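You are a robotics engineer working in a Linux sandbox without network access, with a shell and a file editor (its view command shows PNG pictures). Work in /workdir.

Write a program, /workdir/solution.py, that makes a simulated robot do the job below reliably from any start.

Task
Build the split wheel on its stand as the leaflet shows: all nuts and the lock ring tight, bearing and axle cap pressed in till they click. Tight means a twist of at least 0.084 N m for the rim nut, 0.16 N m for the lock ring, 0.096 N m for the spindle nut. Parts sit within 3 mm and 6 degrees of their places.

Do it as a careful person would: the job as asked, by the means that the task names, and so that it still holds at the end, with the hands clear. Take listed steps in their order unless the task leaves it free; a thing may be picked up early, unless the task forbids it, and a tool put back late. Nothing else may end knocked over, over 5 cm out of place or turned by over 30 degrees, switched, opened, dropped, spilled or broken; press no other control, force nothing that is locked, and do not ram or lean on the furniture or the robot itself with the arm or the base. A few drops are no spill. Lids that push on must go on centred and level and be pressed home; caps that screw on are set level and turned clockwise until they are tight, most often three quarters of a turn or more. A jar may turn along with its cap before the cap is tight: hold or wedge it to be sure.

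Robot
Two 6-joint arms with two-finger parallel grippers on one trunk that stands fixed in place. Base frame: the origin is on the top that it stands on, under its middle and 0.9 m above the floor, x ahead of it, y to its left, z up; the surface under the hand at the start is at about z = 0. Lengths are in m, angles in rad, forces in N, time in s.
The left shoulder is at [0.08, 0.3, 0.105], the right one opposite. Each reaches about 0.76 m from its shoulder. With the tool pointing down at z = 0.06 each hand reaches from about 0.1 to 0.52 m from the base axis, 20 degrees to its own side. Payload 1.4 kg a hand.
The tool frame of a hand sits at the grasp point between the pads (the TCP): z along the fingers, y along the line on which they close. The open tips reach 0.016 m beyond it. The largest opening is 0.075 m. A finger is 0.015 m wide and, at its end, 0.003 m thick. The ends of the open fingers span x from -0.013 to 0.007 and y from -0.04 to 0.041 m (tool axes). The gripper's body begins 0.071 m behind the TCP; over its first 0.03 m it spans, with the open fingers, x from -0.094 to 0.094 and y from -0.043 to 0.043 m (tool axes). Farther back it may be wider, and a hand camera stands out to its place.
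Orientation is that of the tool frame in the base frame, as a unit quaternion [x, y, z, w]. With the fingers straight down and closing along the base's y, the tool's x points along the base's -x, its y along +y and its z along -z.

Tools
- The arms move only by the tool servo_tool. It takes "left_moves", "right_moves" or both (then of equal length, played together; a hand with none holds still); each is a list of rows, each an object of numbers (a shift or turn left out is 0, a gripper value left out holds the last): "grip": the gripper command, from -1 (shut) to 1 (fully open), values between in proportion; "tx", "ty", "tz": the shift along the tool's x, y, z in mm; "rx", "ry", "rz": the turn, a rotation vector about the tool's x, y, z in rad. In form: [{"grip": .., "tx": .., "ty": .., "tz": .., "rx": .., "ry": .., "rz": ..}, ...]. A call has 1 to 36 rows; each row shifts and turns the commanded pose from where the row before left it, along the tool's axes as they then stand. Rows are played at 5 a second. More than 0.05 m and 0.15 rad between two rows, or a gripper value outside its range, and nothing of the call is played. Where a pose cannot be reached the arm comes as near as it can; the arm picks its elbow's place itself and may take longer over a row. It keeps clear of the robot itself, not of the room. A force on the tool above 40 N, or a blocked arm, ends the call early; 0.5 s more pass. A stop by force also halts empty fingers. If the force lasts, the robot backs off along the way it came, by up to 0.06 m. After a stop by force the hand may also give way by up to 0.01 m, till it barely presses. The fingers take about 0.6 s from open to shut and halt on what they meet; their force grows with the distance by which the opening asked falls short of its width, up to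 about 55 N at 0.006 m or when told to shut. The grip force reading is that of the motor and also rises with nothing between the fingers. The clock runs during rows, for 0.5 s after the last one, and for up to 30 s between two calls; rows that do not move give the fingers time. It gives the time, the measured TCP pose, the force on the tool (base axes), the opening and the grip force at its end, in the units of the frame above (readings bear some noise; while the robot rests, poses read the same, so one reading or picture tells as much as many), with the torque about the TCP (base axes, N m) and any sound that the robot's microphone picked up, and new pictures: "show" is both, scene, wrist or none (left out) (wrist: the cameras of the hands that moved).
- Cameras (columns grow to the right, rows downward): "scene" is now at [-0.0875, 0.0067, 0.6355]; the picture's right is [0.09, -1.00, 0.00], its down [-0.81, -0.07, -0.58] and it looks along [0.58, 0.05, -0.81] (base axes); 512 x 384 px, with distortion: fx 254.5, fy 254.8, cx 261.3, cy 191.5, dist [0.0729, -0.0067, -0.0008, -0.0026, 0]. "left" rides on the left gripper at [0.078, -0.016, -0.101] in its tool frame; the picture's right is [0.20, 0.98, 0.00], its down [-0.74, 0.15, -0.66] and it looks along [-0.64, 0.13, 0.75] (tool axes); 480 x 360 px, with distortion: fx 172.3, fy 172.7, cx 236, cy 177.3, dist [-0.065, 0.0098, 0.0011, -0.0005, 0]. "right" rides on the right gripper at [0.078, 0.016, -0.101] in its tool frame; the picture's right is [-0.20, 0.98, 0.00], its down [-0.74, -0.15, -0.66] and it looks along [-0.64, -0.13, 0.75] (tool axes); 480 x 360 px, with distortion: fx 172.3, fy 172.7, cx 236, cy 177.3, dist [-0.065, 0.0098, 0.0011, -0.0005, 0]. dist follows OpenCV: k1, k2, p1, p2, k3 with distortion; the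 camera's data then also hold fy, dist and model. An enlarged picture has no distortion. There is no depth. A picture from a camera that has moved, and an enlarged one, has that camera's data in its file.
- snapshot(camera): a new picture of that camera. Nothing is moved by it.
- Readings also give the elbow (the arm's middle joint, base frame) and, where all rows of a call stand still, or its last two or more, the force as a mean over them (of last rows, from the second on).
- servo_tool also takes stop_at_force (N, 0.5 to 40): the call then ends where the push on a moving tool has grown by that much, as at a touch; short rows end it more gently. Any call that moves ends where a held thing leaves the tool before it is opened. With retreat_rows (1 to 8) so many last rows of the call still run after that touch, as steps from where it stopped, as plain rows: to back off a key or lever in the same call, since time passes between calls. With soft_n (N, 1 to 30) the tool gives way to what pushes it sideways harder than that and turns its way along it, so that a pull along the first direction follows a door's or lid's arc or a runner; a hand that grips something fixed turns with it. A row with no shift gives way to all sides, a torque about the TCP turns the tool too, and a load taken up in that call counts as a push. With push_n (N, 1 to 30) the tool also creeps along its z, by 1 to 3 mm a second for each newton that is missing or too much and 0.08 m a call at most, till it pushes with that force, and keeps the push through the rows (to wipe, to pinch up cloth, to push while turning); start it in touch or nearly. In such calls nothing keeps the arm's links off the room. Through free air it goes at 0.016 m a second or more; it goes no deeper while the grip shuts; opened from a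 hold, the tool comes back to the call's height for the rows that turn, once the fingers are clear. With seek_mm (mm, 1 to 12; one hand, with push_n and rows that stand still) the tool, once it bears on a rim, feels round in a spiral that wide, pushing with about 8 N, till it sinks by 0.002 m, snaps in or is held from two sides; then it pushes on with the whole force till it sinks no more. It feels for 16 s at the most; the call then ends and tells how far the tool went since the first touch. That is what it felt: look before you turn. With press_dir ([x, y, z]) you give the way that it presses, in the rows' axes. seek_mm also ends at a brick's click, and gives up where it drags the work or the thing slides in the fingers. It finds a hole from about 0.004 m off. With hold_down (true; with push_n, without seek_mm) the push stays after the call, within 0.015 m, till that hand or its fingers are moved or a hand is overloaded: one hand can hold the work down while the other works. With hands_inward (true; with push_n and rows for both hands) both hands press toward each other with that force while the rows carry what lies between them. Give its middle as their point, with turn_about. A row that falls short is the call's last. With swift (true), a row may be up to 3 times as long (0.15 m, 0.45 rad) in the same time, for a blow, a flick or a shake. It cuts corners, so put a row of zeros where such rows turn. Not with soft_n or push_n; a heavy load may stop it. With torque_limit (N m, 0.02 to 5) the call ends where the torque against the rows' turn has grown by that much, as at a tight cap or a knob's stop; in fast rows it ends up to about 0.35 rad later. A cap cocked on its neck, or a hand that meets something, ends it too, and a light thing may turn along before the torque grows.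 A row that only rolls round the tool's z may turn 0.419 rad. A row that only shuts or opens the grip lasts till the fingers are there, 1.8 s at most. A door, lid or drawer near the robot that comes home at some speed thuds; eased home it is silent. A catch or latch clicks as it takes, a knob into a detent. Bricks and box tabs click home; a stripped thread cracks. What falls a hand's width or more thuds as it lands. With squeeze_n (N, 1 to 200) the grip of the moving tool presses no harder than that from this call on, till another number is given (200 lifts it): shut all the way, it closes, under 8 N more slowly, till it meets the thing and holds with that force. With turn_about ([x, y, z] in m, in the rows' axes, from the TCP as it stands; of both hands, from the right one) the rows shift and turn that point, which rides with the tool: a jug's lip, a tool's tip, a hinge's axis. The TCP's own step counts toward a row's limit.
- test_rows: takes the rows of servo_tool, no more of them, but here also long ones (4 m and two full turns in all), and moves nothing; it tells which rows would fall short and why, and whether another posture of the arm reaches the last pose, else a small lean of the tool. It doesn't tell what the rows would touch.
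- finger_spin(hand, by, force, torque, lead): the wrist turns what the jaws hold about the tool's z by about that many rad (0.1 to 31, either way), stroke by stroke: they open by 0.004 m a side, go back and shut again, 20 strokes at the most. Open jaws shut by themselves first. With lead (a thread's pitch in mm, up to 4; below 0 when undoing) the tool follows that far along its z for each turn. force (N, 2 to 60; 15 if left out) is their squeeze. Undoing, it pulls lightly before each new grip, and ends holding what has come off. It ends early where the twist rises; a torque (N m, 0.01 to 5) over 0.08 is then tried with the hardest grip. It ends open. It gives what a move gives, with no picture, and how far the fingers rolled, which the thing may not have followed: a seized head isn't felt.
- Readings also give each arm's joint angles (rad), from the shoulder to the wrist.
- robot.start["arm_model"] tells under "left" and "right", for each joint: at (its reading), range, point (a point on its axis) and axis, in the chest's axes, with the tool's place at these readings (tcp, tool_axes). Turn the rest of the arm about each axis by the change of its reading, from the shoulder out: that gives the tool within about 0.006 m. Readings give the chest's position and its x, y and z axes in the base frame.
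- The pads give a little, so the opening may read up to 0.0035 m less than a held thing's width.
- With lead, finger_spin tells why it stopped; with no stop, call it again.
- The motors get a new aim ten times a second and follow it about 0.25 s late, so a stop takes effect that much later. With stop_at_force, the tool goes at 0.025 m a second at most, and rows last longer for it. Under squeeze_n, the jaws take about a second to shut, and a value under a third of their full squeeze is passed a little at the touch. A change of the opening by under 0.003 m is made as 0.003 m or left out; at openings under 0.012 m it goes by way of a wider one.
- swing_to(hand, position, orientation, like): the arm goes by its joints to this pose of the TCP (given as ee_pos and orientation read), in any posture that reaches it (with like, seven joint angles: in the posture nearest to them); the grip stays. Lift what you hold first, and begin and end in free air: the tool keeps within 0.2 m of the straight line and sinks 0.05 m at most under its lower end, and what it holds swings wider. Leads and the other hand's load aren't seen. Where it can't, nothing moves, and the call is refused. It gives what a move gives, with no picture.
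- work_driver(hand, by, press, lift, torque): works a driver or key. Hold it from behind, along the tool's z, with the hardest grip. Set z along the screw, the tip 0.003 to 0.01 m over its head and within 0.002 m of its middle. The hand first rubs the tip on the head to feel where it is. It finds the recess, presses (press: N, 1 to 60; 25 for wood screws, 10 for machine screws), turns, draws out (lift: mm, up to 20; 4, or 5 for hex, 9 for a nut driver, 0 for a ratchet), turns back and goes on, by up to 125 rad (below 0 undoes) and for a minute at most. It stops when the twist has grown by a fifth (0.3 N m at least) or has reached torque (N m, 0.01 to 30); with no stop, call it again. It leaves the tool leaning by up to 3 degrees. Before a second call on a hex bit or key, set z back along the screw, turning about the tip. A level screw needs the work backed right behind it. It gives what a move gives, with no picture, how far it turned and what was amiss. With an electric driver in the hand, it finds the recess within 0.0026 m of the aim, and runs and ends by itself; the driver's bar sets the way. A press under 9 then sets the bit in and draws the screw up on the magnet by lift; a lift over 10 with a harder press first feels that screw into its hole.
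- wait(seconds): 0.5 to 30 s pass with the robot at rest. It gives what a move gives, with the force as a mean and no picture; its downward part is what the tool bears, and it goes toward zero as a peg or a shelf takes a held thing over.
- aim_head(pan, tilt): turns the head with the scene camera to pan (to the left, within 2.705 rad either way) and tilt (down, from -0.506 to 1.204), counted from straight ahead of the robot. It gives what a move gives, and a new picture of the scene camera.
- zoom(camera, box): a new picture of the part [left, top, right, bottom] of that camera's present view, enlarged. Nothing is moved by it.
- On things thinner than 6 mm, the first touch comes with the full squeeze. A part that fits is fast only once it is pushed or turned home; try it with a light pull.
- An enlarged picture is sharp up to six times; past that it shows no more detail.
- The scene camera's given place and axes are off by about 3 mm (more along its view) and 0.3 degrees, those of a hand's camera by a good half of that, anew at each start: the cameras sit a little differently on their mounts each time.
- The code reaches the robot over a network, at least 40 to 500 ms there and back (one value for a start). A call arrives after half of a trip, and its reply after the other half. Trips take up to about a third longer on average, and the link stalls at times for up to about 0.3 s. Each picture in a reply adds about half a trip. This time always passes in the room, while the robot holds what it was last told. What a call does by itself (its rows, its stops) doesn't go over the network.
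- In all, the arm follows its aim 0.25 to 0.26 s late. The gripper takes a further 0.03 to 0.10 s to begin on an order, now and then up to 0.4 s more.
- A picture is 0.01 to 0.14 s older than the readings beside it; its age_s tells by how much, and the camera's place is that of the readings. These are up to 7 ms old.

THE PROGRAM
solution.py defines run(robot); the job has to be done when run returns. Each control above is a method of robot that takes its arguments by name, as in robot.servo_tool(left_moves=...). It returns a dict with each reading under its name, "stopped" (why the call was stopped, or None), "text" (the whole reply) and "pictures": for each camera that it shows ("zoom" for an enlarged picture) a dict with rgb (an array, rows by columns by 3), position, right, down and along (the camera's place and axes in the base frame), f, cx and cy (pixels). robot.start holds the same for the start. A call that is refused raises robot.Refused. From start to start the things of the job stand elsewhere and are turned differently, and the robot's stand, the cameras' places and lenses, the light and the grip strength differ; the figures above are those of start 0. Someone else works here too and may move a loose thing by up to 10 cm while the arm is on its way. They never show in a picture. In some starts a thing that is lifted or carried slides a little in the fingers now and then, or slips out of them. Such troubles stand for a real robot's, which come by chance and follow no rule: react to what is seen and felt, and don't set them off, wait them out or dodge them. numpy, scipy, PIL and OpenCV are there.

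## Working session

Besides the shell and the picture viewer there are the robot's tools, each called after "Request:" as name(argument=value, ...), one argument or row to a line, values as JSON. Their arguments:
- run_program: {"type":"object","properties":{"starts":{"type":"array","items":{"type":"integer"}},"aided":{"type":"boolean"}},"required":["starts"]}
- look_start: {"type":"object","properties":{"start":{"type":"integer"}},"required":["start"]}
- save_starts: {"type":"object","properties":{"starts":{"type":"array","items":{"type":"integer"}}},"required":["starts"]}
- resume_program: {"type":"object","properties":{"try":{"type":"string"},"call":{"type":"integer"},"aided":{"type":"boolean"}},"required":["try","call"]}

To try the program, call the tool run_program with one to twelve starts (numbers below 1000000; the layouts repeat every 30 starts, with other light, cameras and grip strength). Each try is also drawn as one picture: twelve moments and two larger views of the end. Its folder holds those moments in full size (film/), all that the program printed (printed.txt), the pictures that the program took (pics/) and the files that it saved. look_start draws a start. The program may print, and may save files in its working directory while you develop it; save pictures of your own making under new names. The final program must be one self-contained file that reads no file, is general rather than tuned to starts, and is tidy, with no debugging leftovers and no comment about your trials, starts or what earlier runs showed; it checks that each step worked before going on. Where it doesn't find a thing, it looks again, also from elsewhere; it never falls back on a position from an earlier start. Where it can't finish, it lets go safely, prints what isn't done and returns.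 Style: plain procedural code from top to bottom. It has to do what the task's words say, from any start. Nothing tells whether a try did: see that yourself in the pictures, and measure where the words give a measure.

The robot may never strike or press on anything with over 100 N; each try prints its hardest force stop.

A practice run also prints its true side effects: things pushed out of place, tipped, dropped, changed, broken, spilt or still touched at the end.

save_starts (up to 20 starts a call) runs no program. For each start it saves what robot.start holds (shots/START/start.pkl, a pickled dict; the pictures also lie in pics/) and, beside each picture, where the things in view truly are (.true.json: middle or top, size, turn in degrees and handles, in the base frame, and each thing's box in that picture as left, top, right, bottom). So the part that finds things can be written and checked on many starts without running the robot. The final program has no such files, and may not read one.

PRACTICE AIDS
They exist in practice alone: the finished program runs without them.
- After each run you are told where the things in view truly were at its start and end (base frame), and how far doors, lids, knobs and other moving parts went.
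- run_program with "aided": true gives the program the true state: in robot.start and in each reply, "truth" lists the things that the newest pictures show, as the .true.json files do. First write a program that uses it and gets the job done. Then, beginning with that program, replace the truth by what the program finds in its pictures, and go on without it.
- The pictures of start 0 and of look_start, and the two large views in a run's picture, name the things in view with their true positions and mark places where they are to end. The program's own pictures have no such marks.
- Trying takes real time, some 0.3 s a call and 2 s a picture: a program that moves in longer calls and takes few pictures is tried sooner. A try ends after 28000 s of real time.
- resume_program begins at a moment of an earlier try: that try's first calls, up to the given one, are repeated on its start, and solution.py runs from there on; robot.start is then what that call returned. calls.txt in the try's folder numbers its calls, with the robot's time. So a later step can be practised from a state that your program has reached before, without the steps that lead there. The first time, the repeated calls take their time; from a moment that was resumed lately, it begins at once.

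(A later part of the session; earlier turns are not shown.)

```bash
cd /workdir; cat src/i_fasten.py src/j_main.py; python3 an.py 015
```

```text
# ---------------------------------------------------------------- screwing and pressing

def swing(world, arm, start, place, angle, pace, opening=None, **options):
    """Turns the tool from a true pose about the place's axis, following the thread if the fingers are shut.

    With an opening, the fingers first get time to go there. Returns why that ended early, or None.
    """
    angles = np.linspace(0, angle, int(abs(angle) / pace) + 2)[1:]
    if opening is not None:
        angles = np.r_[np.zeros(2 if opening else 4), angles]
    sink = place.pitch / (2 * np.pi) * (not opening)
    targets = turned_about(place.pose[:3, 3], angles[:, None] * UP, angles[:, None] * sink * UP) @ start
    q, room = joints_for(arm, np.array([nudged(T, -arm.play) for T in targets]))
    for k in np.flatnonzero(room < 0.015):
        q[k] = joints_to(arm, targets[k])
    return play(world, arm, aims_for(arm, q), opening, swift=pace > 0.145, **options)


def turn_left(T, strokes):
    """How far the tool still has to turn from this pose to the stroke's end."""
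    return wrapped(heading(T) - strokes.last - np.pi / 2) + np.pi / 2


def tighten(world, arm, place, strokes):
    """Turns the nut on in small steps with the hardest grip, for as long as it resists. Returns whether it is tight."""
    start, step = tool_pose(arm), 5 * DEG
    for angle in np.arange(0, turn_left(start, strokes) + YAW_STEP - step / 2, step):
        if arm.twist >= place.twist or (angle > step and arm.twist < place.twist / 3):
            break
        swing(world, arm, turned_about(place.pose[:3, 3], [-angle * UP])[0] @ start, place, -step, 0.06, squeeze_n=200)
    return arm.twist >= place.twist


def turn_stroke(world, arm, place, strokes, start, near):
    """Shuts the fingers on the nut and turns it through a stroke. Returns whether it got tight.

    Near its seat it is first tried with a short turn, and then turned slowly. A light grip on the flats
    slips before it can strip a thread.
    """
    if near:
        swing(world, arm, start, place, -7 * DEG, 0.07, 0, squeeze_n=200)
        if arm.twist > place.twist / 3 and tighten(world, arm, place, strokes):
            return True
        start = tool_pose(arm)
    stop = swing(world, arm, start, place, -turn_left(start, strokes), 0.14 if near else 0.35, None if near else 0,
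                 torque_limit=place.twist / 2, squeeze_n=30 if period_of(place.kind) == 60 * DEG else 200)
    return bool(stop or arm.twist > place.twist / 2) and tighten(world, arm, place, strokes)


def screw_down(world, nut, place):
    """Turns a nut home stroke by stroke, till it is tight on its seat."""
    strokes, opening, period = plan_strokes(world, nut, place), opening_for(nut.kind, 12), period_of(nut.kind)
    arm, doubt, tight = strokes.arm, spread(0.15, 1.5, 0.3, 8), False

    def put_on_thread(turn):
        height = nut.pose[2, 3] + turn * place.pitch / (2 * np.pi)
        nut.pose = pose(np.r_[place.pose[:2, 3], height], (heading(nut.pose) + turn) * UP)

    def first_pose():
        yaw = strokes.first + wrapped(heading(nut.pose) - strokes.first + period / 4, period) - period / 4
        return stroke_pose(place, height_over(nut.pose, place), yaw, strokes.pitch)

    def is_near():
        return height_over(nut.pose, place) < place.pitch / 2 + 1.3 * MM

    put_on_thread(0)
    approach(world, arm, raised(first_pose(), place.rise - place.rest + 3 * MM), place.pose, opening)
    for stroke in range(32):
        if stroke % 4 == 0 or is_near() or not is_at(arm, first_pose(), (2, 2.5, 1.3)):
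            home_in(world, arm, nut, doubt, first_pose, (2, 2.5, 1.3))
        before = turn_left(tool_pose(arm), strokes)
        tight = turn_stroke(world, arm, place, strokes, first_pose(), is_near())
        if arm.width < (GRASPS[nut.kind]["across"] - 4) * MM:
            raise Setback("the fingers lost their hold on it")
        left = turn_left(tool_pose(arm), strokes)
        put_on_thread(left - before)
        if tight:
            break
        start = stroke_pose(place, height_over(nut.pose, place), strokes.last + left, strokes.pitch)
        swing(world, arm, start, place, turn_left(first_pose(), strokes) - left, 0.42, opening)
        trim(arm)
    move(world, arm, tool_pose(arm), opening=opening)
    trim(arm)
    withdraw(world, arm)
    look(world, arm, nut, doubt)
    if not tight or height_over(nut.pose, place) > 2.5 * MM:
        raise Setback("it binds before it is home" if tight else "it does not get tight")


def press_home(world, part, place):
    """Presses on the part with the fingertips, harder and harder, till it clicks.

    The joints are soft: each is commanded as far beyond its place as its share of a straight push takes.
    """
    if world.clicks > place.clicks:
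        return
    (arm, offset), doubt = plan_press(world, part, place), spread(0.3, 1, 0.5)
    over_spindle = max((place.pose[2, 3] + place.rise) - top_of(part, place)[2], 8 * MM)

    def above(height):
        return pose(top_of(part, place) + height * UP) @ offset

    approach(world, arm, above(over_spindle), place.pose, place.press)
    if over_spindle > 10 * MM:
        home_in(world, arm, part, doubt, lambda: above(over_spindle), (1.5, 1.5, 2))
    home_in(world, arm, part, doubt, lambda: above(4 * MM), (0.9, 0.9, 2))
    trim(arm)
    move(world, arm, above(-1.5 * MM), 2 * MM)
    q, level = joints_to(arm, above(-1.5 * MM)), tool_pose(arm)[2, 3]
    chain, tool = links(arm, q)
    per_newton = -joint_effects(arm, chain, tool @ pose(TIP * UP))[0, :, 2] / STIFFNESS
    for force in range(6, 70, 6):
        stop = play(world, arm, aims_for(arm, q + np.outer(np.linspace(force - 4, force, 3), per_newton)))
        if stop or world.clicks > place.clicks or tool_pose(arm)[2, 3] < level - 12 * MM:
            break
    if not stop:
        follow(world, arm, aims_for(arm, q + np.outer(np.arange(force - 4, -6, -4), per_newton)))
    withdraw(world, arm)
    trim(arm)
    look(world, arm, part, doubt)
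    if world.clicks == place.clicks and height_over(part.pose, place) > 0.4 * place.rest:
        raise Setback("it did not click")


# ---------------------------------------------------------------- the job

def places_on(hub):
    """The leaflet's steps as places in the base frame; the studs are taken crosswise."""
    places = []
    for step in STEPS:
        mm = {key: step.get(key, 0) * MM for key in ("seat", "rest", "drop", "pitch", "press")}
        top = (73.3 if step.get("studs") else 127) * MM
        for x, y in [STUDS[k] for k in (0, 2, 1, 3)] if step.get("studs") else [(0, 0)]:
            places.append(Thing(
                kind=step["kind"], pose=hub @ pose((x * MM, y * MM, mm["seat"])), rise=top + 6 * MM - mm["seat"],
                gates=[gate * MM - mm["seat"] for gate in step["gates"]], twist=step.get("twist"),
                period=period_of(step["kind"]) if step["kind"] == "outer rim" else YAW_STEP,
                first_turn=60 * DEG * ("pitch" in step), pressed="press" in step, clicks=0, tries=0, **mm))
    return places


def back_off(world, arm):
    """Gets the hand clear after a setback, opening it first unless it holds a part."""
    try:
        if not arm.held:
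            play(world, arm, [arm.aim], min(max(arm.width + 8 * MM, 25 * MM), OPENING))
        withdraw(world, arm)
        trim(arm)
    except Setback as setback:
        print(f"The {arm.name} hand could not back off: {setback}.")


def shift(world, part):
    """Lifts a part, however it lies, and stands it on a free spot; or pushes it to where it can be lifted."""
    plan = plan_lift(world, part)
    if plan:
        take(world, part, plan)
        set_down(world, plan.arm)
    else:
        nudge(world, part)


def fit_step(world, part, place):
    """Does the next thing that brings the part nearer to being fitted. Returns whether it now is."""
    if part.state == "loose" and sits(part, place):
        part.state = "placed"
    elif part.state == "loose":
        plan = plan_carry(world, part, place) if lean(part.pose) < 30 * DEG else None
        if plan:
            take(world, part, plan)
        else:
            shift(world, part)
        place.tries = 0
    elif part.state == "held" and place.tries < 2:
        place.tries += 1
        deliver(world, world.arm, place)
    elif part.state == "held":
        set_down(world, world.arm)
    else:
        if world.arm.parked:
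            look_from_afar(world, world.arm, place.pose[:3, 3])
        see(world, world.arm, part, doubt_of(part, 0.5, 3, 1, 3))
        if not sits(part, place):
            part.state = "loose"
            raise Setback("it has not gone down to its place")
        if place.pitch:
            screw_down(world, part, place)
        if place.pressed:
            press_home(world, part, place)
        return True
    return False


def clear_step(world, part, place):
    """Does the next thing that gets the part out of the tyre's way. Returns whether it now is."""
    if part.state == "held":
        set_down(world, world.arm)
    elif in_the_way(world, part):
        shift(world, part)
    else:
        return True
    return False


def in_the_way(world, part):
    """Whether the part would be out of the fingers' reach under the tyre's bulge."""
    return length((part.pose - world.hub.pose)[:2, 3]) - radius_of(part.kind) < radius_of("tyre") + 8 * MM


def persist(world, step, part, place):
    """Repeats a step till it is finished, recovering from setbacks and looking for the part when it is lost."""
    troubles = []
    for attempt in range(30):
        try:
            if part.state == "lost" and not locate(world, part, place):
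                break
            if step(world, part, place):
                return
        except Setback as setback:
            print(f"Trouble with the {part.kind}: {setback}.")
            back_off(world, world.arm)
            troubles.append(str(setback))
            if troubles.count(str(setback)) > 5:
                break
    raise Setback(f"the {part.kind} " + ("is nowhere to be seen" if part.state == "lost" else "could not be fitted"))


def put_away(world):
    """Puts down whatever is still held and takes the hands clear."""
    for arm in sorted(world.arms, key=lambda arm: arm.parked):
        for attempt in range(3):
            try:
                if arm.held:
                    set_down(world, arm)
                park(world, arm)
            except Setback as setback:
                print(f"Trouble with the {arm.name} hand: {setback}.")
                back_off(world, arm)


def run(robot):
    todo = places_on(np.eye(4))
    kinds = ["hub"] + sorted((place.kind for place in todo), key=list(SHAPES).index)
    world = Thing(robot=robot, arms=[make_arm(robot.start, name) for name in ("left", "right")],
                  parts=[Thing(kind=kind, pose=None, state="lost", searches=0) for kind in kinds],
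                  boxes=[], scene_error=np.eye(4), scene_gain=1.0, clicks=0)
    world.hub, world.arm = world.parts[0], world.arms[0]
    try:
        survey(world)
        todo = places_on(world.hub.pose)
        call_up(world, min(world.arms, key=lambda arm: length(arm.points[0] - world.hub.pose[:3, 3])))
        for part in [part for part in world.parts if part.state == "loose" and in_the_way(world, part)]:
            persist(world, clear_step, part, next(place for place in todo if place.kind == part.kind))
        while todo:
            todo[0].clicks = world.clicks
            spares = [part for part in world.parts if part.kind == todo[0].kind and part.state != "placed"]
            persist(world, fit_step, min(spares, key=lambda part: part.state == "lost"), todo[0])
            print(f"Fitted: {todo.pop(0).kind}.")
    except Setback as setback:
        print(f"Stopped, since {setback}. Not done: {', '.join(place.kind for place in todo)}.")
    put_away(world)
== runs/015_start0
  18   38 axle spacer   33s shift1 far1 look7 hi1 
  36   71 hub bearing   24s shift1 look5 hi1 
  50   95 tyre          36s look10 hi1 lu2 l0/1.5
  71  130 axle spacer  100s loc3 shift2 nudge2 far3 look12 hi3 r35/4.2
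 129  231 ob B? failed 122s loc6 look9 shift5 r22/3.1 [143 it is not where it was.] [148 it is not where it was.] [164 it is not where it was.] [169 it is not where it was.] [185 it is not where it was.] [202 it is not where it was.] [204 the hub bearing is nowhere t]
== runs/015_start1
  18   43 rim nut       33s shift1 far1 look8 hi1 
  38   76 axle cap      26s shift1 look5 hi1 unpl1 
  52  101 tyre          53s look15 unpl1 loc1 hi1 lu2 l0/1.3 [54 it is not where it was.] l0/1.3
  84  154 ob n? failed 210s loc12 shift11 nudge10 hi5 look18 far2 unpl1 [98 it is not where it was.] [101 it can't be reached.] [117 it is not where it was.] [120 it can't be reached.] [141 it is not where it was.] [144 it can't be reached.] [160 it is not where it was.] [163 it can't be reached.] [179 it is not where it was.] l35/7.0 [194 the fingers did not get hold] [208 it can't be reached.] [223 it can't be reached.] [225 the rim nut is nowhere to be]
== runs/015_start2
  18   42 disc spacer   30s shift1 look6 hi1 
  34   72 rim nut       58s shift1 far2 look10 hi1 
  60  130 tyre          71s look13 hi1 lu2 l10/2.7 [60 there is no free way for the] l10/2.7 [62 there is no free way for the] l10/2.7
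  93  201 ob D? failed  66s loc2 shift1 nudge1 hi2 look7 unpl1 r22/2.6 [122 there is no room to put it d] [123 there is no room to put it d] [124 there is no room to put it d] [125 there is no room to put it d] [126 there is no room to put it d] [127 there is no room to put it d] [128 the disc spacer could not be]
== runs/015_start3
  18   42 rim washer    36s shift1 far1 look6 hi1 
  34   78 axle spacer   34s shift1 look7 hi1 
  52  112 tyre          46s look13 hi1 lu2 l0/1.5
  79  158 ob w? failed 164s loc8 far5 look12 shift7 nudge7 hi1 unpl3 l0/1.0 [95 it is not where it was.] [140 it can't be reached.] [143 it can't be reached.] [157 it can't be reached.] [172 it can't be reached.] [186 it can't be reached.] [189 it can't be reached.] [191 the rim washer is nowhere to]
 191  322 axle spacer   64s loc2 shift1 nudge1 hi2 look9 l42/10.6
== runs/015_start4
  18   48 lock ring     81s shift3 far1 look14 hi3 unpl3 mv6 [27 there is no room to put it d] [39 there is no room to put it d]
  54  129 hub bearing   39s shift1 look8 hi1 mv1 
  74  168 tyre          44s look11 hi1 lu2 l10/1.7
  97  212 lock ring re  73s loc2 shift1 nudge1 hi2 look8 unpl2 l42/5.4 [124 there is no free way for the]
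 132  286 hub bearing   84s loc2 shift1 nudge1 far3 look11 hi2 r35/4.3
 173  369 spindle nut   98s loc3 shift1 nudge1 hi2 look8 l0/19.1 [194 it is not where it was.] l35/9.7
== runs/015_start5
  18   43 spindle nut   33s shift1 look6 hi1 
  34   75 tyre          93s look17 hi3 drop2 loc2 lu2 l10/1.6 [44 it slipped out of the finger] l10/1.6 {56 : thud} [57 it slipped out of the finger] l10/1.6
  92  168 outer rim    109s look22 hi3 drop2 loc2 lu3 l28/2.2 {101 : thud} [102 it slipped out of the finger] l28/2.2 {118 : thud} [119 it slipped out of the finger] l22/1.9
 159  277 disc spacer  117s look16 hi4 drop3 loc3 unpl2 l0/2.2 [169 it slipped out of the finger] l0/2.2 [182 it slipped out of the finger] l0/2.3 {205 : thud} [206 it slipped out of the finger] l0/2.2
== runs/015_start6
  18   38 ob O3 failed 222s far19 look26 hi2 drop2 loc2 unpl1 l42/3.1 [30 it slipped out of the finger] l28/2.2 {54 : thud} [55 it slipped out of the finger] [109 the brake rotor is nowhere t]
 109  261 lock ring re 103s look15 hi3 unpl1 drop2 loc3 l0/2.4 {119 : thud} [120 it slipped out of the finger] l0/1.4 [125 it is not where it was.] l10/1.6 {150 : thud} [151 it slipped out of the finger] l10/1.6
 168  364 ob T3 failed 108s look15 hi4 mv1 drop2 loc3 shift3 l16/2.1 [182 it slipped out of the finger] [189 it is not where it was.] [210 there is no free way for the] [211 its place can't be reached w] [214 it slipped out of the finger] [222 there is no free way for the] [223 there is no free way for the] [224 there is no free way for the] [225 there is no free way for the] [226 there is no free way for the] [227 the spacer tube could not be]
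== runs/015_start7
  18   43 rim washer r 120s far1 look17 hi4 drop3 loc3 l0/0.9 [30 it slipped out of the finger] l0/2.1 [44 it slipped out of the finger] l0/4.2 {68 : thud} [69 it slipped out of the finger] l0/8.3
== runs/015_start8
  18   50 spindle nut   32s shift1 look5 hi1 
  32   82 tyre          43s look11 hi1 lu2 l0/1.4
  55  125 ob n3 failed 190s look10 hi2 drop2 loc7 shift6 nudge6 unpl3 l35/4.4 [65 it slipped out of the finger] l35/5.4 [78 it slipped out of the finger] [92 it can't be reached.] [107 it can't be reached.] [121 it can't be reached.] [136 it can't be reached.] [150 it can't be reached.] [165 it can't be reached.] [167 the rim nut is nowhere to be]
 167  316 rim nut rega 137s look20 hi4 drop3 loc3 unpl1 l0/4.7 [179 it slipped out of the finger] l0/4.6 {191 : thud} [192 it slipped out of the finger] l10/2.8 {221 : thud} [222 it slipped out of the finger] l10/3.0
== runs/015_start9
  18   43 spindle nut   28s shift1 look5 hi1 
  32   72 tyre          34s look11 hi1 lu2 l10/1.8
  55  106 axle cap reg  92s look16 hi4 unpl6 drop3 loc3 l42/4.8 [65 it slipped out of the finger] l22/4.0 [78 it slipped out of the finger] l10/2.1 {101 : thud} [102 it slipped out of the finger] l10/2.1
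 119  198 ob W3 failed 178s look16 hi2 drop1 loc8 shift1 nudge1 l22/1.9 [129 it slipped out of the finger] [132 it can't be reached.] l10/1.4 [148 it is not where it was.] l10/1.4 [165 it is not where it was.] l10/1.4 [181 it is not where it was.] l10/1.7 [203 the fingers did not get hold] l10/1.4 [219 it is not where it was.] l10/1.3 [236 it is not where it was.] l10/1.3 [252 it is not where it was.] [254 the wide washer is nowhere t]
== runs/015_start10
  18   45 spindle nut   56s shift2 look7 loc1 hi1 [20 it is not where it was.]
  49  101 tyre          42s look12 hi1 lu2 mv1 l10/1.6
  74  142 hub bearing  118s far2 look18 hi4 drop3 loc3 r28/5.7 [90 it slipped out of the finger] r22/3.2 [103 it slipped out of the finger] r35/4.6 {126 : thud} [127 it slipped out of the finger] r28/4.7
 144  261 axle spacer  101s look16 hi4 drop3 loc3 r22/2.9 [154 it slipped out of the finger] r22/2.9 {166 : thud} [167 it slipped out of the finger] r22/2.9 {190 : thud} [191 it slipped out of the finger] r22/2.9
== runs/015_start11
  18   46 spindle nut   31s shift1 look5 hi1 
  32   77 tyre          36s look10 hi1 lu2 l0/1.4
  53  113 spindle nut   99s look17 hi4 drop2 loc3 unpl2 l0/2.4 [63 it slipped out of the finger] l0/2.4 {77 : thud} [78 it slipped out of the finger] l10/2.4 {100  in row 4 (left hand): the held thing left the tool; the commanded pos} [100 it slipped out of the finger] l0/2.4
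 117  212 spacer tube  153s look23 hi5 drop3 loc3 shift1 l16/2.1 [131 it slipped out of the finger] l16/2.1 {143 : thud} [144 it slipped out of the finger] l10/1.9 {181 : thud} [182 it slipped out of the finger] l10/1.9
```

```bash
cd /workdir; awk '$1>=93 && $1<=124' runs/015_start2/log.txt | cut -c1-230 | grep -v '^ *[0-9]* *[0-9.]* *>' | head -70; echo ------; awk '$1>=180 && $1<=224' runs/015_start6/log.txt | cut -c1-230 | head -90
```

```text
  93  200.8 look m=0.89 n=637 dtool [-0.01 -0.58 0.16 -0.23 0.02 0.09] | tyre m=0.92 n=211 d [-0.12 0.29 0.44 -0.14 -0.05 0.00] TRUTH [314.0 93.0 47.0] t0 y-121.0  
  93  200.8 RESULT tyre [-0.12 0.29 0.44 -0.13 -0.09 -30.6] TRUTH [314.0 93.0 47.0] t0 y-121.0
  93  200.8 JOB D?
  93  200.8 CHECKPOINT disc spacer
  93  200.8 LOCATE disc spacer disc spacer
  93  200.8  PARK left
  94  205.8   =travel left [170.0 470.0 170.0] yaw 57 0.075 -> None miss [-0.36 0.08 0.54 -0.15 -0.28 -0.03] lag [-0.33 0.05 0.54] 
  94  205.8  PARK right
 105  207.0  find disc spacer [285.6 1.8 9.0] yaw -0 lean 0 TRUTH [282.0 2.0 13.0] t0 y-105.0 0.6s
 105  207.0 =plan_carry disc spacer disc spacer -> None  
 105  207.0 SHIFT disc spacer
 105  207.0  =plan_lift disc spacer -> None  
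 105  207.0  NUDGE disc spacer
 105  207.0   =plan_nudge disc spacer -> nudge right [319.1 -5.8 25.7] yaw -0 lean 36 by [-69.0 0.00 0.00]  2.2s
 105  207.0   CALL_UP right
 105  207.0    PARK left
 106  221.1   =travel right [319.1 -29.4 58.1] yaw -0 0 -> None miss [-0.41 0.90 -2.2 -0.03 0.12 0.23] lag [-0.41 0.91 -2.2] 
 106  221.1   HOME_IN right disc spacer 2 2 2
 107  221.1    look m=0.77 n=387 dtool [0.19 -2.4 0.74 -0.02 -0.11 0.04] | disc spacer m=0.81 n=223 d [-0.12 0.24 -0.17 0.00 0.00 0.00] TRUTH [282.0 2.0 13.0] t0 y-105.0  
 108  224.2    =move right [319.0 -29.1 57.9] yaw -0 {'run_up': np.True_} -> None miss [1.0 -1.5 0.06 0.27 -0.08 -0.28] lag [0.59 -0.60 -2.2] 
 109  224.2    look m=0.74 n=364 dtool [-0.82 0.26 0.12 0.03 0.01 0.03] | disc spacer m=0.81 n=246 d [0.37 -0.17 -0.10 0.00 0.00 0.00] TRUTH [282.0 2.0 13.0] t0 y-105.0  
 110  227.3    =move right [319.4 -29.3 57.8] yaw -0 {'run_up': np.True_} -> None miss [-1.1 0.83 0.61 -0.14 0.01 0.09] lag [-0.48 0.23 -1.6] 
 111  227.3    look m=0.74 n=381 dtool [0.19 -0.02 -0.04 -0.03 -0.02 0.05] | disc spacer m=0.80 n=251 d [-0.26 0.04 -0.03 0.00 0.00 0.00] TRUTH [282.0 2.0 13.0] t0 y-105.0  
 112  230.7   =move right [319.1 -5.7 25.4] yaw -0 0.005 -> None miss [-0.64 0.70 -0.42 -0.27 0.04 -0.08] lag [-1.3 0.84 -1.9] 
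 113  234.9   =move right [250.1 -5.7 25.4] yaw -0 0.005 -> None miss [-1.1 0.11 1.1 -0.19 0.38 0.07] lag [-1.9 0.02 -0.24] 
 114  237.3   =move right [251.0 -29.5 56.6] yaw 0 -> None miss [1.5 1.0 4.2 0.53 -0.23 0.06] lag [0.99 1.1 2.8] 
 114  237.3 LOCATE disc spacer disc spacer
 115  237.3  look m=0.76 n=332 dtool [-0.77 0.43 -1.1 -0.21 0.07 -0.13]  
 115  237.3  find disc spacer [219.3 2.9 9.0] yaw -0 lean 0 TRUTH [215.0 2.0 13.0] t0 y-106.0 0.2s
 115  237.3 =plan_carry disc spacer disc spacer -> plan right cost 2.6 pitch 22  1.0s
 115  237.3 TAKE disc spacer plan right cost 2.6 pitch 22
 115  237.3  CALL_UP right
 115  237.3   PARK left
 116  243.2  =travel right [216.9 -1.3 49.7] yaw 60 0.0586 -> None miss [-1.4 -0.55 -0.27 -0.14 -0.14 0.34] lag [-1.4 -0.54 -0.29] 
 117  243.2  look m=0.82 n=358 dtool [-0.16 0.16 0.51 -0.00 0.05 0.05] | disc spacer m=0.86 n=201 d [-0.58 0.45 -0.07 0.00 0.00 0.00] TRUTH [215.0 2.0 13.0] t0 y-106.0  
 118  245.8  =move right [216.3 -0.89 27.6] yaw 60 -> None miss [1.8 0.71 -0.92 0.09 0.16 -0.42] lag [0.44 0.14 -1.2] 
 118  245.8  HOME_IN right disc spacer 2 2.5 1.5
 119  245.8   look m=0.78 n=320 dtool [0.82 -0.20 -0.52 -0.09 0.01 -0.03] | disc spacer m=0.78 n=320 d [-0.52 0.13 0.02 0.00 0.00 0.00] TRUTH [215.0 2.0 13.0] t0 y-106.0  
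 121  250.3  =move right [215.4 -2.1 54.5] yaw 60 0.006 -> None miss [1.2 2.7 4.9 0.19 -0.02 -0.19] lag [-0.14 2.1 4.7] 
 122  250.3  look m=0.84 n=19 dtool [-0.25 0.34 0.53 0.09 -0.07 0.01] | held m=0.90 n=272 d [0.18 -0.08 0.02 0.71 -0.47 0.00] UNPLACED 
 122  250.3 SET_DOWN right
 122  250.3 PRINT Trouble with the disc spacer: there is no room to put it down.
 122  250.3 BACK_OFF right
 122  250.3  WITHDRAW right
 123  253.6   =move right [214.3 -4.8 65.6] yaw 60 -> None miss [1.5 -1.1 -0.27 0.39 -0.16 -0.09] lag [1.2 0.70 4.5] 
 123  253.6 SET_DOWN right
 123  253.6 PRINT Trouble with the disc spacer: there is no room to put it down.
 123  253.6 BACK_OFF right
 123  253.6  WITHDRAW right
 124  256.2   =move right [212.8 -3.7 81.9] yaw 60 -> None miss [-0.17 0.39 -0.50 0.06 -0.10 -0.01] lag [0.95 0.83 4.0] 
 124  256.2 SET_DOWN right
 124  256.2 PRINT Trouble with the disc spacer: there is no room to put it down.
 124  256.2 BACK_OFF right
 124  256.2  WITHDRAW right
------
 180  382.7   > l 3  F [1.4 -4.8 0.60] Tq [0.06 -0.02 -0.01] w 14.6 gf 60.1 z 142.1 q5,7 [1.2 -0.02]  
 180  382.7   DROP spacer tube [245.3 -158.4 87.7] yaw 0
 181  383.7   > l 1  F [0.70 -0.60 0.00] Tq [-0.02 0.00 0.02] w 23.5 gf 0.1 z 143.1 q5,7 [1.2 -0.02]  
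 182  385.3   > l 4  F [-1.5 3.0 -2.6] Tq [-0.03 -0.04 0.01] w 0.0 gf 46.1 z 212.8 q5,7 [1.2 -0.02]  
 182  385.3 PRINT Trouble with the spacer tube: it slipped out of the fingers.
 182  385.3 BACK_OFF left
 183  386.4  > l 1  F [-0.90 0.60 -0.60] Tq [-0.02 -0.01 0.00] w 25.2 gf 0.0 z 216.3 q5,7 [1.2 -0.02]  
 183  386.4  WITHDRAW left
 184  388.1    > l 5  F [-0.60 0.90 0.00] Tq [-0.01 -0.06 -0.01] w 25.2 gf 0.0 z 233.1 q5,7 [1.3 -0.03]  
 184  388.1   =move left [244.8 -145.7 224.1] yaw -74 -> None miss [-0.40 0.34 -0.85 0.26 0.09 -0.12] lag [1.4 0.47 0.16] 
 184  388.1 LOCATE spacer tube spacer tube
 185  388.1  look m=0.78 n=162 dtool [0.29 -0.33 -0.56 0.04 0.05 -0.02]  
 185  388.1  find spacer tube [270.9 -190.3 18.7] yaw 127 lean 88 TRUTH [257.0 -180.0 17.0] t90 y-144.0 5.3s
 185  388.1 SHIFT spacer tube
 185  388.1  =plan_lift spacer tube -> plan left cost 20.2 pitch 46  
 185  388.1  TAKE spacer tube plan left cost 20.2 pitch 46
 185  388.1   CALL_UP left
 185  388.1    PARK right
 186  397.9    > l 9  F [0.50 0.20 0.70] Tq [0.03 0.04 0.01] w 29.9 gf 0.1 z 68.0 q5,7 [0.29 0.32]  
 186  397.9   =travel left [254.4 -168.1 55.0] yaw -54 0.0298 -> None miss [2.4 1.5 -2.8 0.12 -0.07 0.15] lag [2.4 1.4 -2.9] 
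 187  397.9   look m=0.55 n=600 dtool [0.96 0.90 0.37 -0.22 0.01 0.35] | spacer tube m=0.66 n=89 d [-1.2 0.91 -0.13 -0.00 -0.00 -1.1] TRUTH [257.0 -180.0 17.0] t90 y-144.0  
 188  400.2    > l 6  F [0.80 0.20 0.70] Tq [-0.02 -0.03 -0.03] w 29.9 gf 0.2 z 41.0 q5,7 [0.20 0.30]  
 188  400.2   =move left [253.7 -166.9 31.8] yaw -55 -> None miss [-0.16 -0.81 0.56 -0.03 -0.03 -0.26] lag [2.2 0.89 -2.2] 
 188  400.2   HOME_IN left spacer tube 2 2.5 1.5
 189  400.2    look m=0.50 n=363 dtool [-1.0 -1.7 -0.40 0.36 0.05 -0.38] | spacer tube m=0.35 n=138 d [-0.02 0.55 -0.18 -0.00 -0.00 3.6] TRUTH [257.0 -180.0 17.0] t90 y-144.0  UNSEEN
 189  400.2 PRINT Trouble with the spacer tube: it is not where it was.
 189  400.2 BACK_OFF left
 190  401.6  > l 1  F [-0.50 -0.20 -0.10] Tq [0.01 -0.04 -0.02] w 38.1 gf 0.0 z 39.2 q5,7 [0.18 0.30]  
 190  401.6  WITHDRAW left
 191  403.5    > l 5  F [-0.20 1.3 -0.90] Tq [-0.06 0.02 -0.02] w 38.1 gf 0.0 z 45.3 q5,7 [0.22 0.30]  
 191  403.5   =move left [252.7 -167.2 45.1] yaw -55 -> None miss [0.54 -2.4 9.8 -0.57 -0.25 0.11] lag [3.0 -0.71 7.1] 
 191  403.5 LOCATE spacer tube spacer tube
 191  403.5  PARK left
 192  410.3    > l 26  F [0.50 0.00 -0.30] Tq [-0.03 0.03 0.04] w 75.1 gf 0.1 z 171.6 q5,7 [1.4 0.03]  
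 192  410.3   =travel left [170.0 470.0 170.0] yaw 57 0.075 -> None miss [1.6 0.02 0.32 0.01 -0.42 0.20] lag [1.7 0.04 0.37] 
 192  410.3  PARK right
 193  411.4  > aim_head 0 {'pan': 0, 'tilt': 1.0} F [-0.40 -0.90 -0.30] Tq [0.01 0.03 0.02] w 75.1 gf 0.1 z 171.6 q5,7 [1.4 0.03]  
 203  411.4  find spacer tube [271.9 -191.9 17.0] yaw 126 lean 90 TRUTH [257.0 -180.0 17.0] t90 y-144.0 2.0s
 203  411.4 SHIFT spacer tube
 203  411.4  =plan_lift spacer tube -> plan left cost 21.2 pitch 48  
 203  411.4  TAKE spacer tube plan left cost 21.2 pitch 48
 203  411.4   CALL_UP left
 203  411.4    PARK right
 204  424.5    > l 26  F [0.30 1.2 0.00] Tq [-0.03 0.01 0.00] w 30.3 gf 0.1 z 64.8 q5,7 [0.27 0.30]  
 204  424.5   =travel left [255.6 -169.5 52.6] yaw -54 0.0298 -> None miss [2.4 0.11 -2.1 0.17 0.10 0.10] lag [2.4 0.07 -2.1] 
 205  424.5   look m=0.55 n=587 dtool [-0.44 0.06 0.32 -0.19 -0.05 0.04] | spacer tube m=0.68 n=88 d [1.1 -0.41 0.01 -0.00 0.00 1.1] TRUTH [257.0 -180.0 17.0] t90 y-144.0  
 206  426.8    > l 6  F [-0.50 0.90 1.2] Tq [0.00 -0.03 -0.04] w 30.3 gf 0.1 z 38.6 q5,7 [0.20 0.31]  
 206  426.8   =move left [256.3 -170.3 29.6] yaw -53 -> None miss [0.44 -1.1 0.61 -0.15 -0.04 0.49] lag [2.9 -0.93 -1.5] 
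 206  426.8   HOME_IN left spacer tube 2 2.5 1.5
 207  426.8    look m=0.53 n=364 dtool [-0.32 -0.32 -0.61 0.03 0.07 -0.07] | spacer tube m=0.61 n=132 d [-0.64 -0.13 -0.08 -0.00 0.00 -0.86] TRUTH [257.0 -180.0 17.0] t90 y-144.0  
 208  428.3   > l 1 {'squeeze_n': 200} F [-1.4 -0.60 0.10] Tq [0.05 -0.02 -0.04] w 14.6 gf 60.0 z 38.6 q5,7 [0.20 0.32]  
 209  430.3    > l 7  F [1.0 0.50 -0.10] Tq [0.00 -0.03 -0.03] w 14.6 gf 59.8 z 57.6 q5,7 [0.29 0.32]  
 209  430.3   =move left [255.6 -169.5 56.3] yaw -53 0.006 -> None miss [0.75 -1.7 8.9 -0.66 -0.21 0.07] lag [3.3 -1.5 6.9] 
 210  430.3   look m=0.59 n=280 dtool [0.53 0.10 -0.73 0.12 0.03 0.05] | held m=0.68 n=104 d [0.07 0.06 -0.19 0.09 0.07 0.00]  
 210  430.3  SET_DOWN left
 210  430.3   =plan_rest left -> [235.4 386.5 9.3] yaw -30  
 210  430.3 PRINT Trouble with the spacer tube: there is no free way for the arm.
 210  430.3 BACK_OFF left
 210  430.3  WITHDRAW left
 211  434.1    > l 5  F [-0.80 -1.2 -0.20] Tq [-0.01 0.00 0.00] w 14.6 gf 59.8 z 72.6 q5,7 [0.35 0.32]  
 211  434.1   =move left [255.4 -167.6 62.7] yaw -53 -> None miss [-0.14 -0.60 1.0 -0.22 -0.19 -0.06] lag [3.0 -1.7 8.0] 
 211  434.1 DELIVER left spacer tube
 211  434.1 PRINT Trouble with the spacer tube: its place can't be reached with this grip.
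 211  434.1 BACK_OFF left
 211  434.1  WITHDRAW left
 212  435.8    > l 4  F [-0.50 -0.60 0.00] Tq [-0.01 0.02 0.00] w 14.6 gf 59.9 z 87.6 q5,7 [0.41 0.32]  
 212  435.8    DROP spacer tube [272.3 -188.9 64.7] yaw 128
 213  437.1    > l 1  F [-1.1 0.00 -0.30] Tq [0.00 -0.03 0.00] w 23.5 gf 0.1 z 91.9 q5,7 [0.42 0.32]  
 214  438.6    > l 3  F [-0.40 -1.3 -0.40] Tq [0.04 0.00 0.02] w 0.0 gf 40.6 z 92.3 q5,7 [0.41 0.31]  
 214  438.6  PRINT The left hand could not back off: it slipped out of the fingers.
 214  438.6 LOCATE spacer tube spacer tube
 215  438.6  look m=0.45 n=272 dtool [-0.14 0.17 0.54 -0.00 -0.08 -0.04] m=0.47 n=276 dtool [-1.6 3.0 3.3 -0.38 0.74 0.25]  
 215  438.6  find spacer tube [272.2 -188.5 16.5] yaw 127 lean 90 TRUTH [256.0 -176.0 17.0] t90 y-143.0 6.7s
 215  438.6 SHIFT spacer tube
 215  438.6  =plan_lift spacer tube -> plan left cost 21.5 pitch 48  
 215  438.6  TAKE spacer tube plan left cost 21.5 pitch 48
 215  438.6   CALL_UP left
 215  438.6    PARK right
 216  449.0    > l 4  F [-0.40 -1.6 1.3] Tq [0.05 0.02 0.01] w 29.9 gf 0.0 z 63.4 q5,7 [0.28 0.32]  
 216  449.0   =travel left [255.6 -166.4 51.9] yaw -53 0.0298 -> None miss [2.0 -0.70 -1.0 0.00 0.00 0.13] lag [2.0 -0.70 -1.0] 
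 217  449.0   look m=0.56 n=634 dtool [1.0 0.26 0.27 -0.05 -0.18 0.16] | spacer tube m=0.73 n=89 d [0.40 -0.66 0.07 0.00 -0.00 0.47] TRUTH [256.0 -176.0 17.0] t90 y-143.0  
 218  451.4    > l 6  F [-1.2 2.9 -0.40] Tq [-0.04 0.00 -0.02] w 29.9 gf 0.1 z 38.6 q5,7 [0.19 0.33]  
 218  451.4   =move left [255.8 -167.2 29.0] yaw -52 -> None miss [1.2 0.43 0.59 0.11 0.12 0.21] lag [3.2 -0.17 -0.57] 
 218  451.4   HOME_IN left spacer tube 2 2.5 1.5
 219  451.4    look m=0.61 n=369 dtool [1.1 0.59 -0.40 0.08 0.13 0.13] | spacer tube m=0.63 n=133 d [-0.18 0.11 -0.03 0.00 0.00 -1.1] TRUTH [256.0 -176.0 17.0] t90 y-143.0  
 220  452.9   > l 1 {'squeeze_n': 200} F [-1.7 0.80 0.60] Tq [0.03 0.00 -0.01] w 14.6 gf 59.9 z 38.7 q5,7 [0.19 0.33]  
 221  454.9    > l 7  F [-0.60 0.10 -0.50] Tq [-0.03 -0.01 -0.02] w 14.6 gf 60.1 z 58.0 q5,7 [0.29 0.33]  
 221  454.9   =move left [256.6 -166.4 56.2] yaw -52 0.006 -> None miss [0.70 -1.7 8.5 -1.0 -0.35 -0.19] lag [2.8 -2.2 7.7] 
 222  454.9   look m=0.62 n=283 dtool [-1.0 -0.67 -0.49 -0.11 0.02 -0.07] | held m=0.62 n=104 d [0.24 0.19 -0.34 0.06 0.03 0.00]  
 222  454.9  SET_DOWN left
```

```bash
cd /workdir; cat dv.py fnd.py ed.py
```

```text
import sys,glob,pickle,time,json,os
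import numpy as np, cv2
from PIL import Image
np.set_printoptions(precision=2,suppress=True,linewidth=190)
_src=''.join(open(f).read() for f in sorted(glob.glob('/workdir/src/*.py')))
open('/tmp/all.py','w').write(_src)
exec(compile(_src,'/tmp/all.py','exec'),globals())
def tile(ims,cols,out='/tmp/m.png'):
    h=max(i.shape[0] for i in ims);w=max(i.shape[1] for i in ims)
    M=np.zeros((h*((len(ims)+cols-1)//cols),w*cols,3),np.uint8)
    for k,i in enumerate(ims): M[k//cols*h:k//cols*h+i.shape[0],k%cols*w:k%cols*w+i.shape[1]]=i
    Image.fromarray(M).save(out)
TRUE=[('hub',.314,.092,.009),('tyre',.324,.294,.009),('disc spacer',.244,-.01,.009),('lock ring',.244,-.08,.009),('hub bearing',.308,-.022,.009),('axle spacer',.308,-.07,.009),('wide washer',.23,.176,.018),('spindle nut',.219,.114,.009),('spacer tube',.24,-.158,.009),('axle cap',.402,.186,.009),('outer rim',.352,-.178,.009),('brake rotor',.262,-.279,.019)]+[('rim washer',x,.422,.018) for x in(.272,.312,.352,.392)]+[('rim nut',x,y,.009) for x in(.36,.402) for y in(-.018,-.062)]
def mmdeg(x): return np.r_[x[:3]*1000,np.degrees(x[3:])]
def empty_world(start=None):
    kinds=['hub']+sorted((p.kind for p in places_on(np.eye(4))),key=list(SHAPES).index)
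    w=Thing(robot=None,arms=[make_arm(start,n) for n in('left','right')] if start else [],arm=None,parts=[Thing(kind=k,pose=None,state='lost',searches=0) for k in kinds],boxes=[],scene_error=np.eye(4),scene_gain=1.0,clicks=0)
    w.hub=w.parts[0];return w
def load_survey(s,run='010'):
    lens,tiles,T=pickle.load(open(f'/workdir/runs/{run}_start{s}/survey.pkl','rb'))
    v=overview(tiles,lens['position']);v.viewer=viewer_at(v.pose,spread());return v
def draw_parts(view,viewer,parts,held=None):
    im=view.rgb.clip(0,255).astype(np.uint8).copy();fits=[fit_of(p.kind,p.pose,spread()) for p in parts]
    trace_edges(view,viewer,fits,[])
    sets=[(f,(255,0,255)) for f in fits]
    if held:
        load,viewer.load=viewer.load,[];h=fit_of(held.kind,held.pose,spread());trace_edges(view,viewer,[h],fits);viewer.load=load;sets.append((h,(0,255,0)))
    for f,c in sets:
        uv=np.rint(project(view,carried(f.pose,f.points))).astype(int);im[uv[:,1],uv[:,0]]=c
    return im
LEAF=Thing(pose=pose((0.428+0.15*np.tan(12*DEG),0.029,0.15),(0,12*DEG,0)),size=np.array([0.01,0.44,0.307]))
def old_view(s,n,run='010'):
    """an old logged hand view as (world, arm, view, wanted part) of the present code"""
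    b,name,pic,wanted,gd=pickle.load(open(f'/workdir/runs/{run}_start{s}/v{n:04d}.pkl','rb'));o=pickle.loads(b)
    w=empty_world(pickle.load(open(f'/workdir/shots/{s}/start.pkl','rb')));oa=[a for a in o.arms if a.name==name][0];a=[a for a in w.arms if a.name==name][0]
    a.__dict__.update({k:v for k,v in oa.__dict__.items() if k in a.__dict__});a.anchor=a.grip
    w.parts=o.parts;w.hub=o.parts[0];w.board=Thing(pose=pose((.314,.054,.0045)),size=BOARD_SIZE);w.leaflet=LEAF;w.boxes=[w.board,LEAF];w.arm=a
    for p in w.parts: p.state={'fitted':'placed'}.get(p.state,p.state)
    w.hub.state='fixed'
    for k,*p in TRUE:
        if 'peg' in SHAPES[k]: w.parts.append(Thing(kind=SHAPES[k]['peg'],pose=pose((p[0],p[1],.009)),state='fixed',doubt=spread(0.5,0.1)))
    return w,a,view_of(pic,modelled_tool(a)@a.mount),(w.parts[wanted[0][0]] if wanted else None)
def crop_at(view,T,r,size=300,im=None):
    c=project(view,T[None,:3,3])[0];h=r*view.f/length(T[:3,3]-view.pose[:3,3]);k=size/(2*h)
    M=np.array([[k,0,size/2-k*c[0]],[0,k,size/2-k*c[1]]])
    return cv2.warpAffine((view.rgb if im is None else im).clip(0,255).astype(np.uint8),M,(size,size),flags=cv2.INTER_CUBIC),M
def crop_fit(view,fit,r,size=300):
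    im,M=crop_at(view,fit.pose,r,size)
    for u in project(view,carried(fit.pose,fit.points))@M[:,:2].T+M[:,2]: cv2.circle(im,tuple(np.rint(u).astype(int).tolist()),1,(255,0,255),-1)
    cv2.putText(im,'%.2f n%d'%(fit.match,fit.count),(3,14),0,0.5,(255,255,0),1)
    return im
def logged(run,s,n):
    b,name,pic,wanted,doubt=pickle.load(open(f'/workdir/runs/{run}_start{s}/v{n:04d}.pkl','rb'));w=pickle.loads(b);a=[a for a in w.arms if a.name==name][0]
    for x in w.arms: x.__dict__.setdefault('girth',0.0)
    return w,a,view_of(pic,modelled_tool(a)@a.mount),(w.parts[wanted[0]] if wanted else None),doubt
import sys;sys.path.insert(0,'/workdir')
from dv import *
def hand(run,s,n,kind):
    w,a,v,_,_=logged(run,s,n);f=match_view(w,a,v,None,None,0.0002);learn_tool(a,f.tool,f.slack)
    v.viewer=viewer_at(tool_pose(a),spread(),a);v.pose=v.viewer.pose@a.mount;v.gain=colour_gain(w,v,a.gain);return w,v
def scene(run,s,n):
    b,pics=pickle.load(open(f'runs/{run}_start{s}/s{n:04d}.pkl','rb'));w=pickle.loads(b)
    v=overview(pics,pics[0]['position']);v.pose=w.scene_error@v.pose;v.viewer,v.gain=viewer_at(v.pose,spread()),w.scene_gain;return w,v
def go(w,v,kind,tag):
    p=[p for p in w.parts if p.kind==kind and p.state=='lost'][0];t=time.time();ok=find_part(w,v,p)
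    print(tag,ok and (p.pose[:3,3]*1000,lean(p.pose)/DEG),'%.1fs'%(time.time()-t))
if __name__=='__main__':
  for n in(233,247,249,251,253,255,257,259): go(*hand('014',11,n,'hub bearing'),'hub bearing',n)
  go(*scene('014',11,245),'hub bearing','scene')
  go(*scene('014',5,305),'axle spacer','scene')
  go(*scene('014',4,35),'spindle nut','scene') if os.path.exists('runs/014_start4/s0035.pkl') else 0
def sub(path,old,new,count=1):
    s=open(path).read()
    assert s.count(old)>=1,(path,old)
    assert count!=1 or s.count(old)==1,(path,old,s.count(old))
    open(path,'w').write(s.replace(old,new))
A,B,C,D,E,F,G,H,I,J=['/workdir/src/'+n for n in 'a_head.py b_vision.py c_arm.py d_look.py e_move.py f_survey.py g_plan.py h_work.py i_fasten.py j_main.py'.split()]
```

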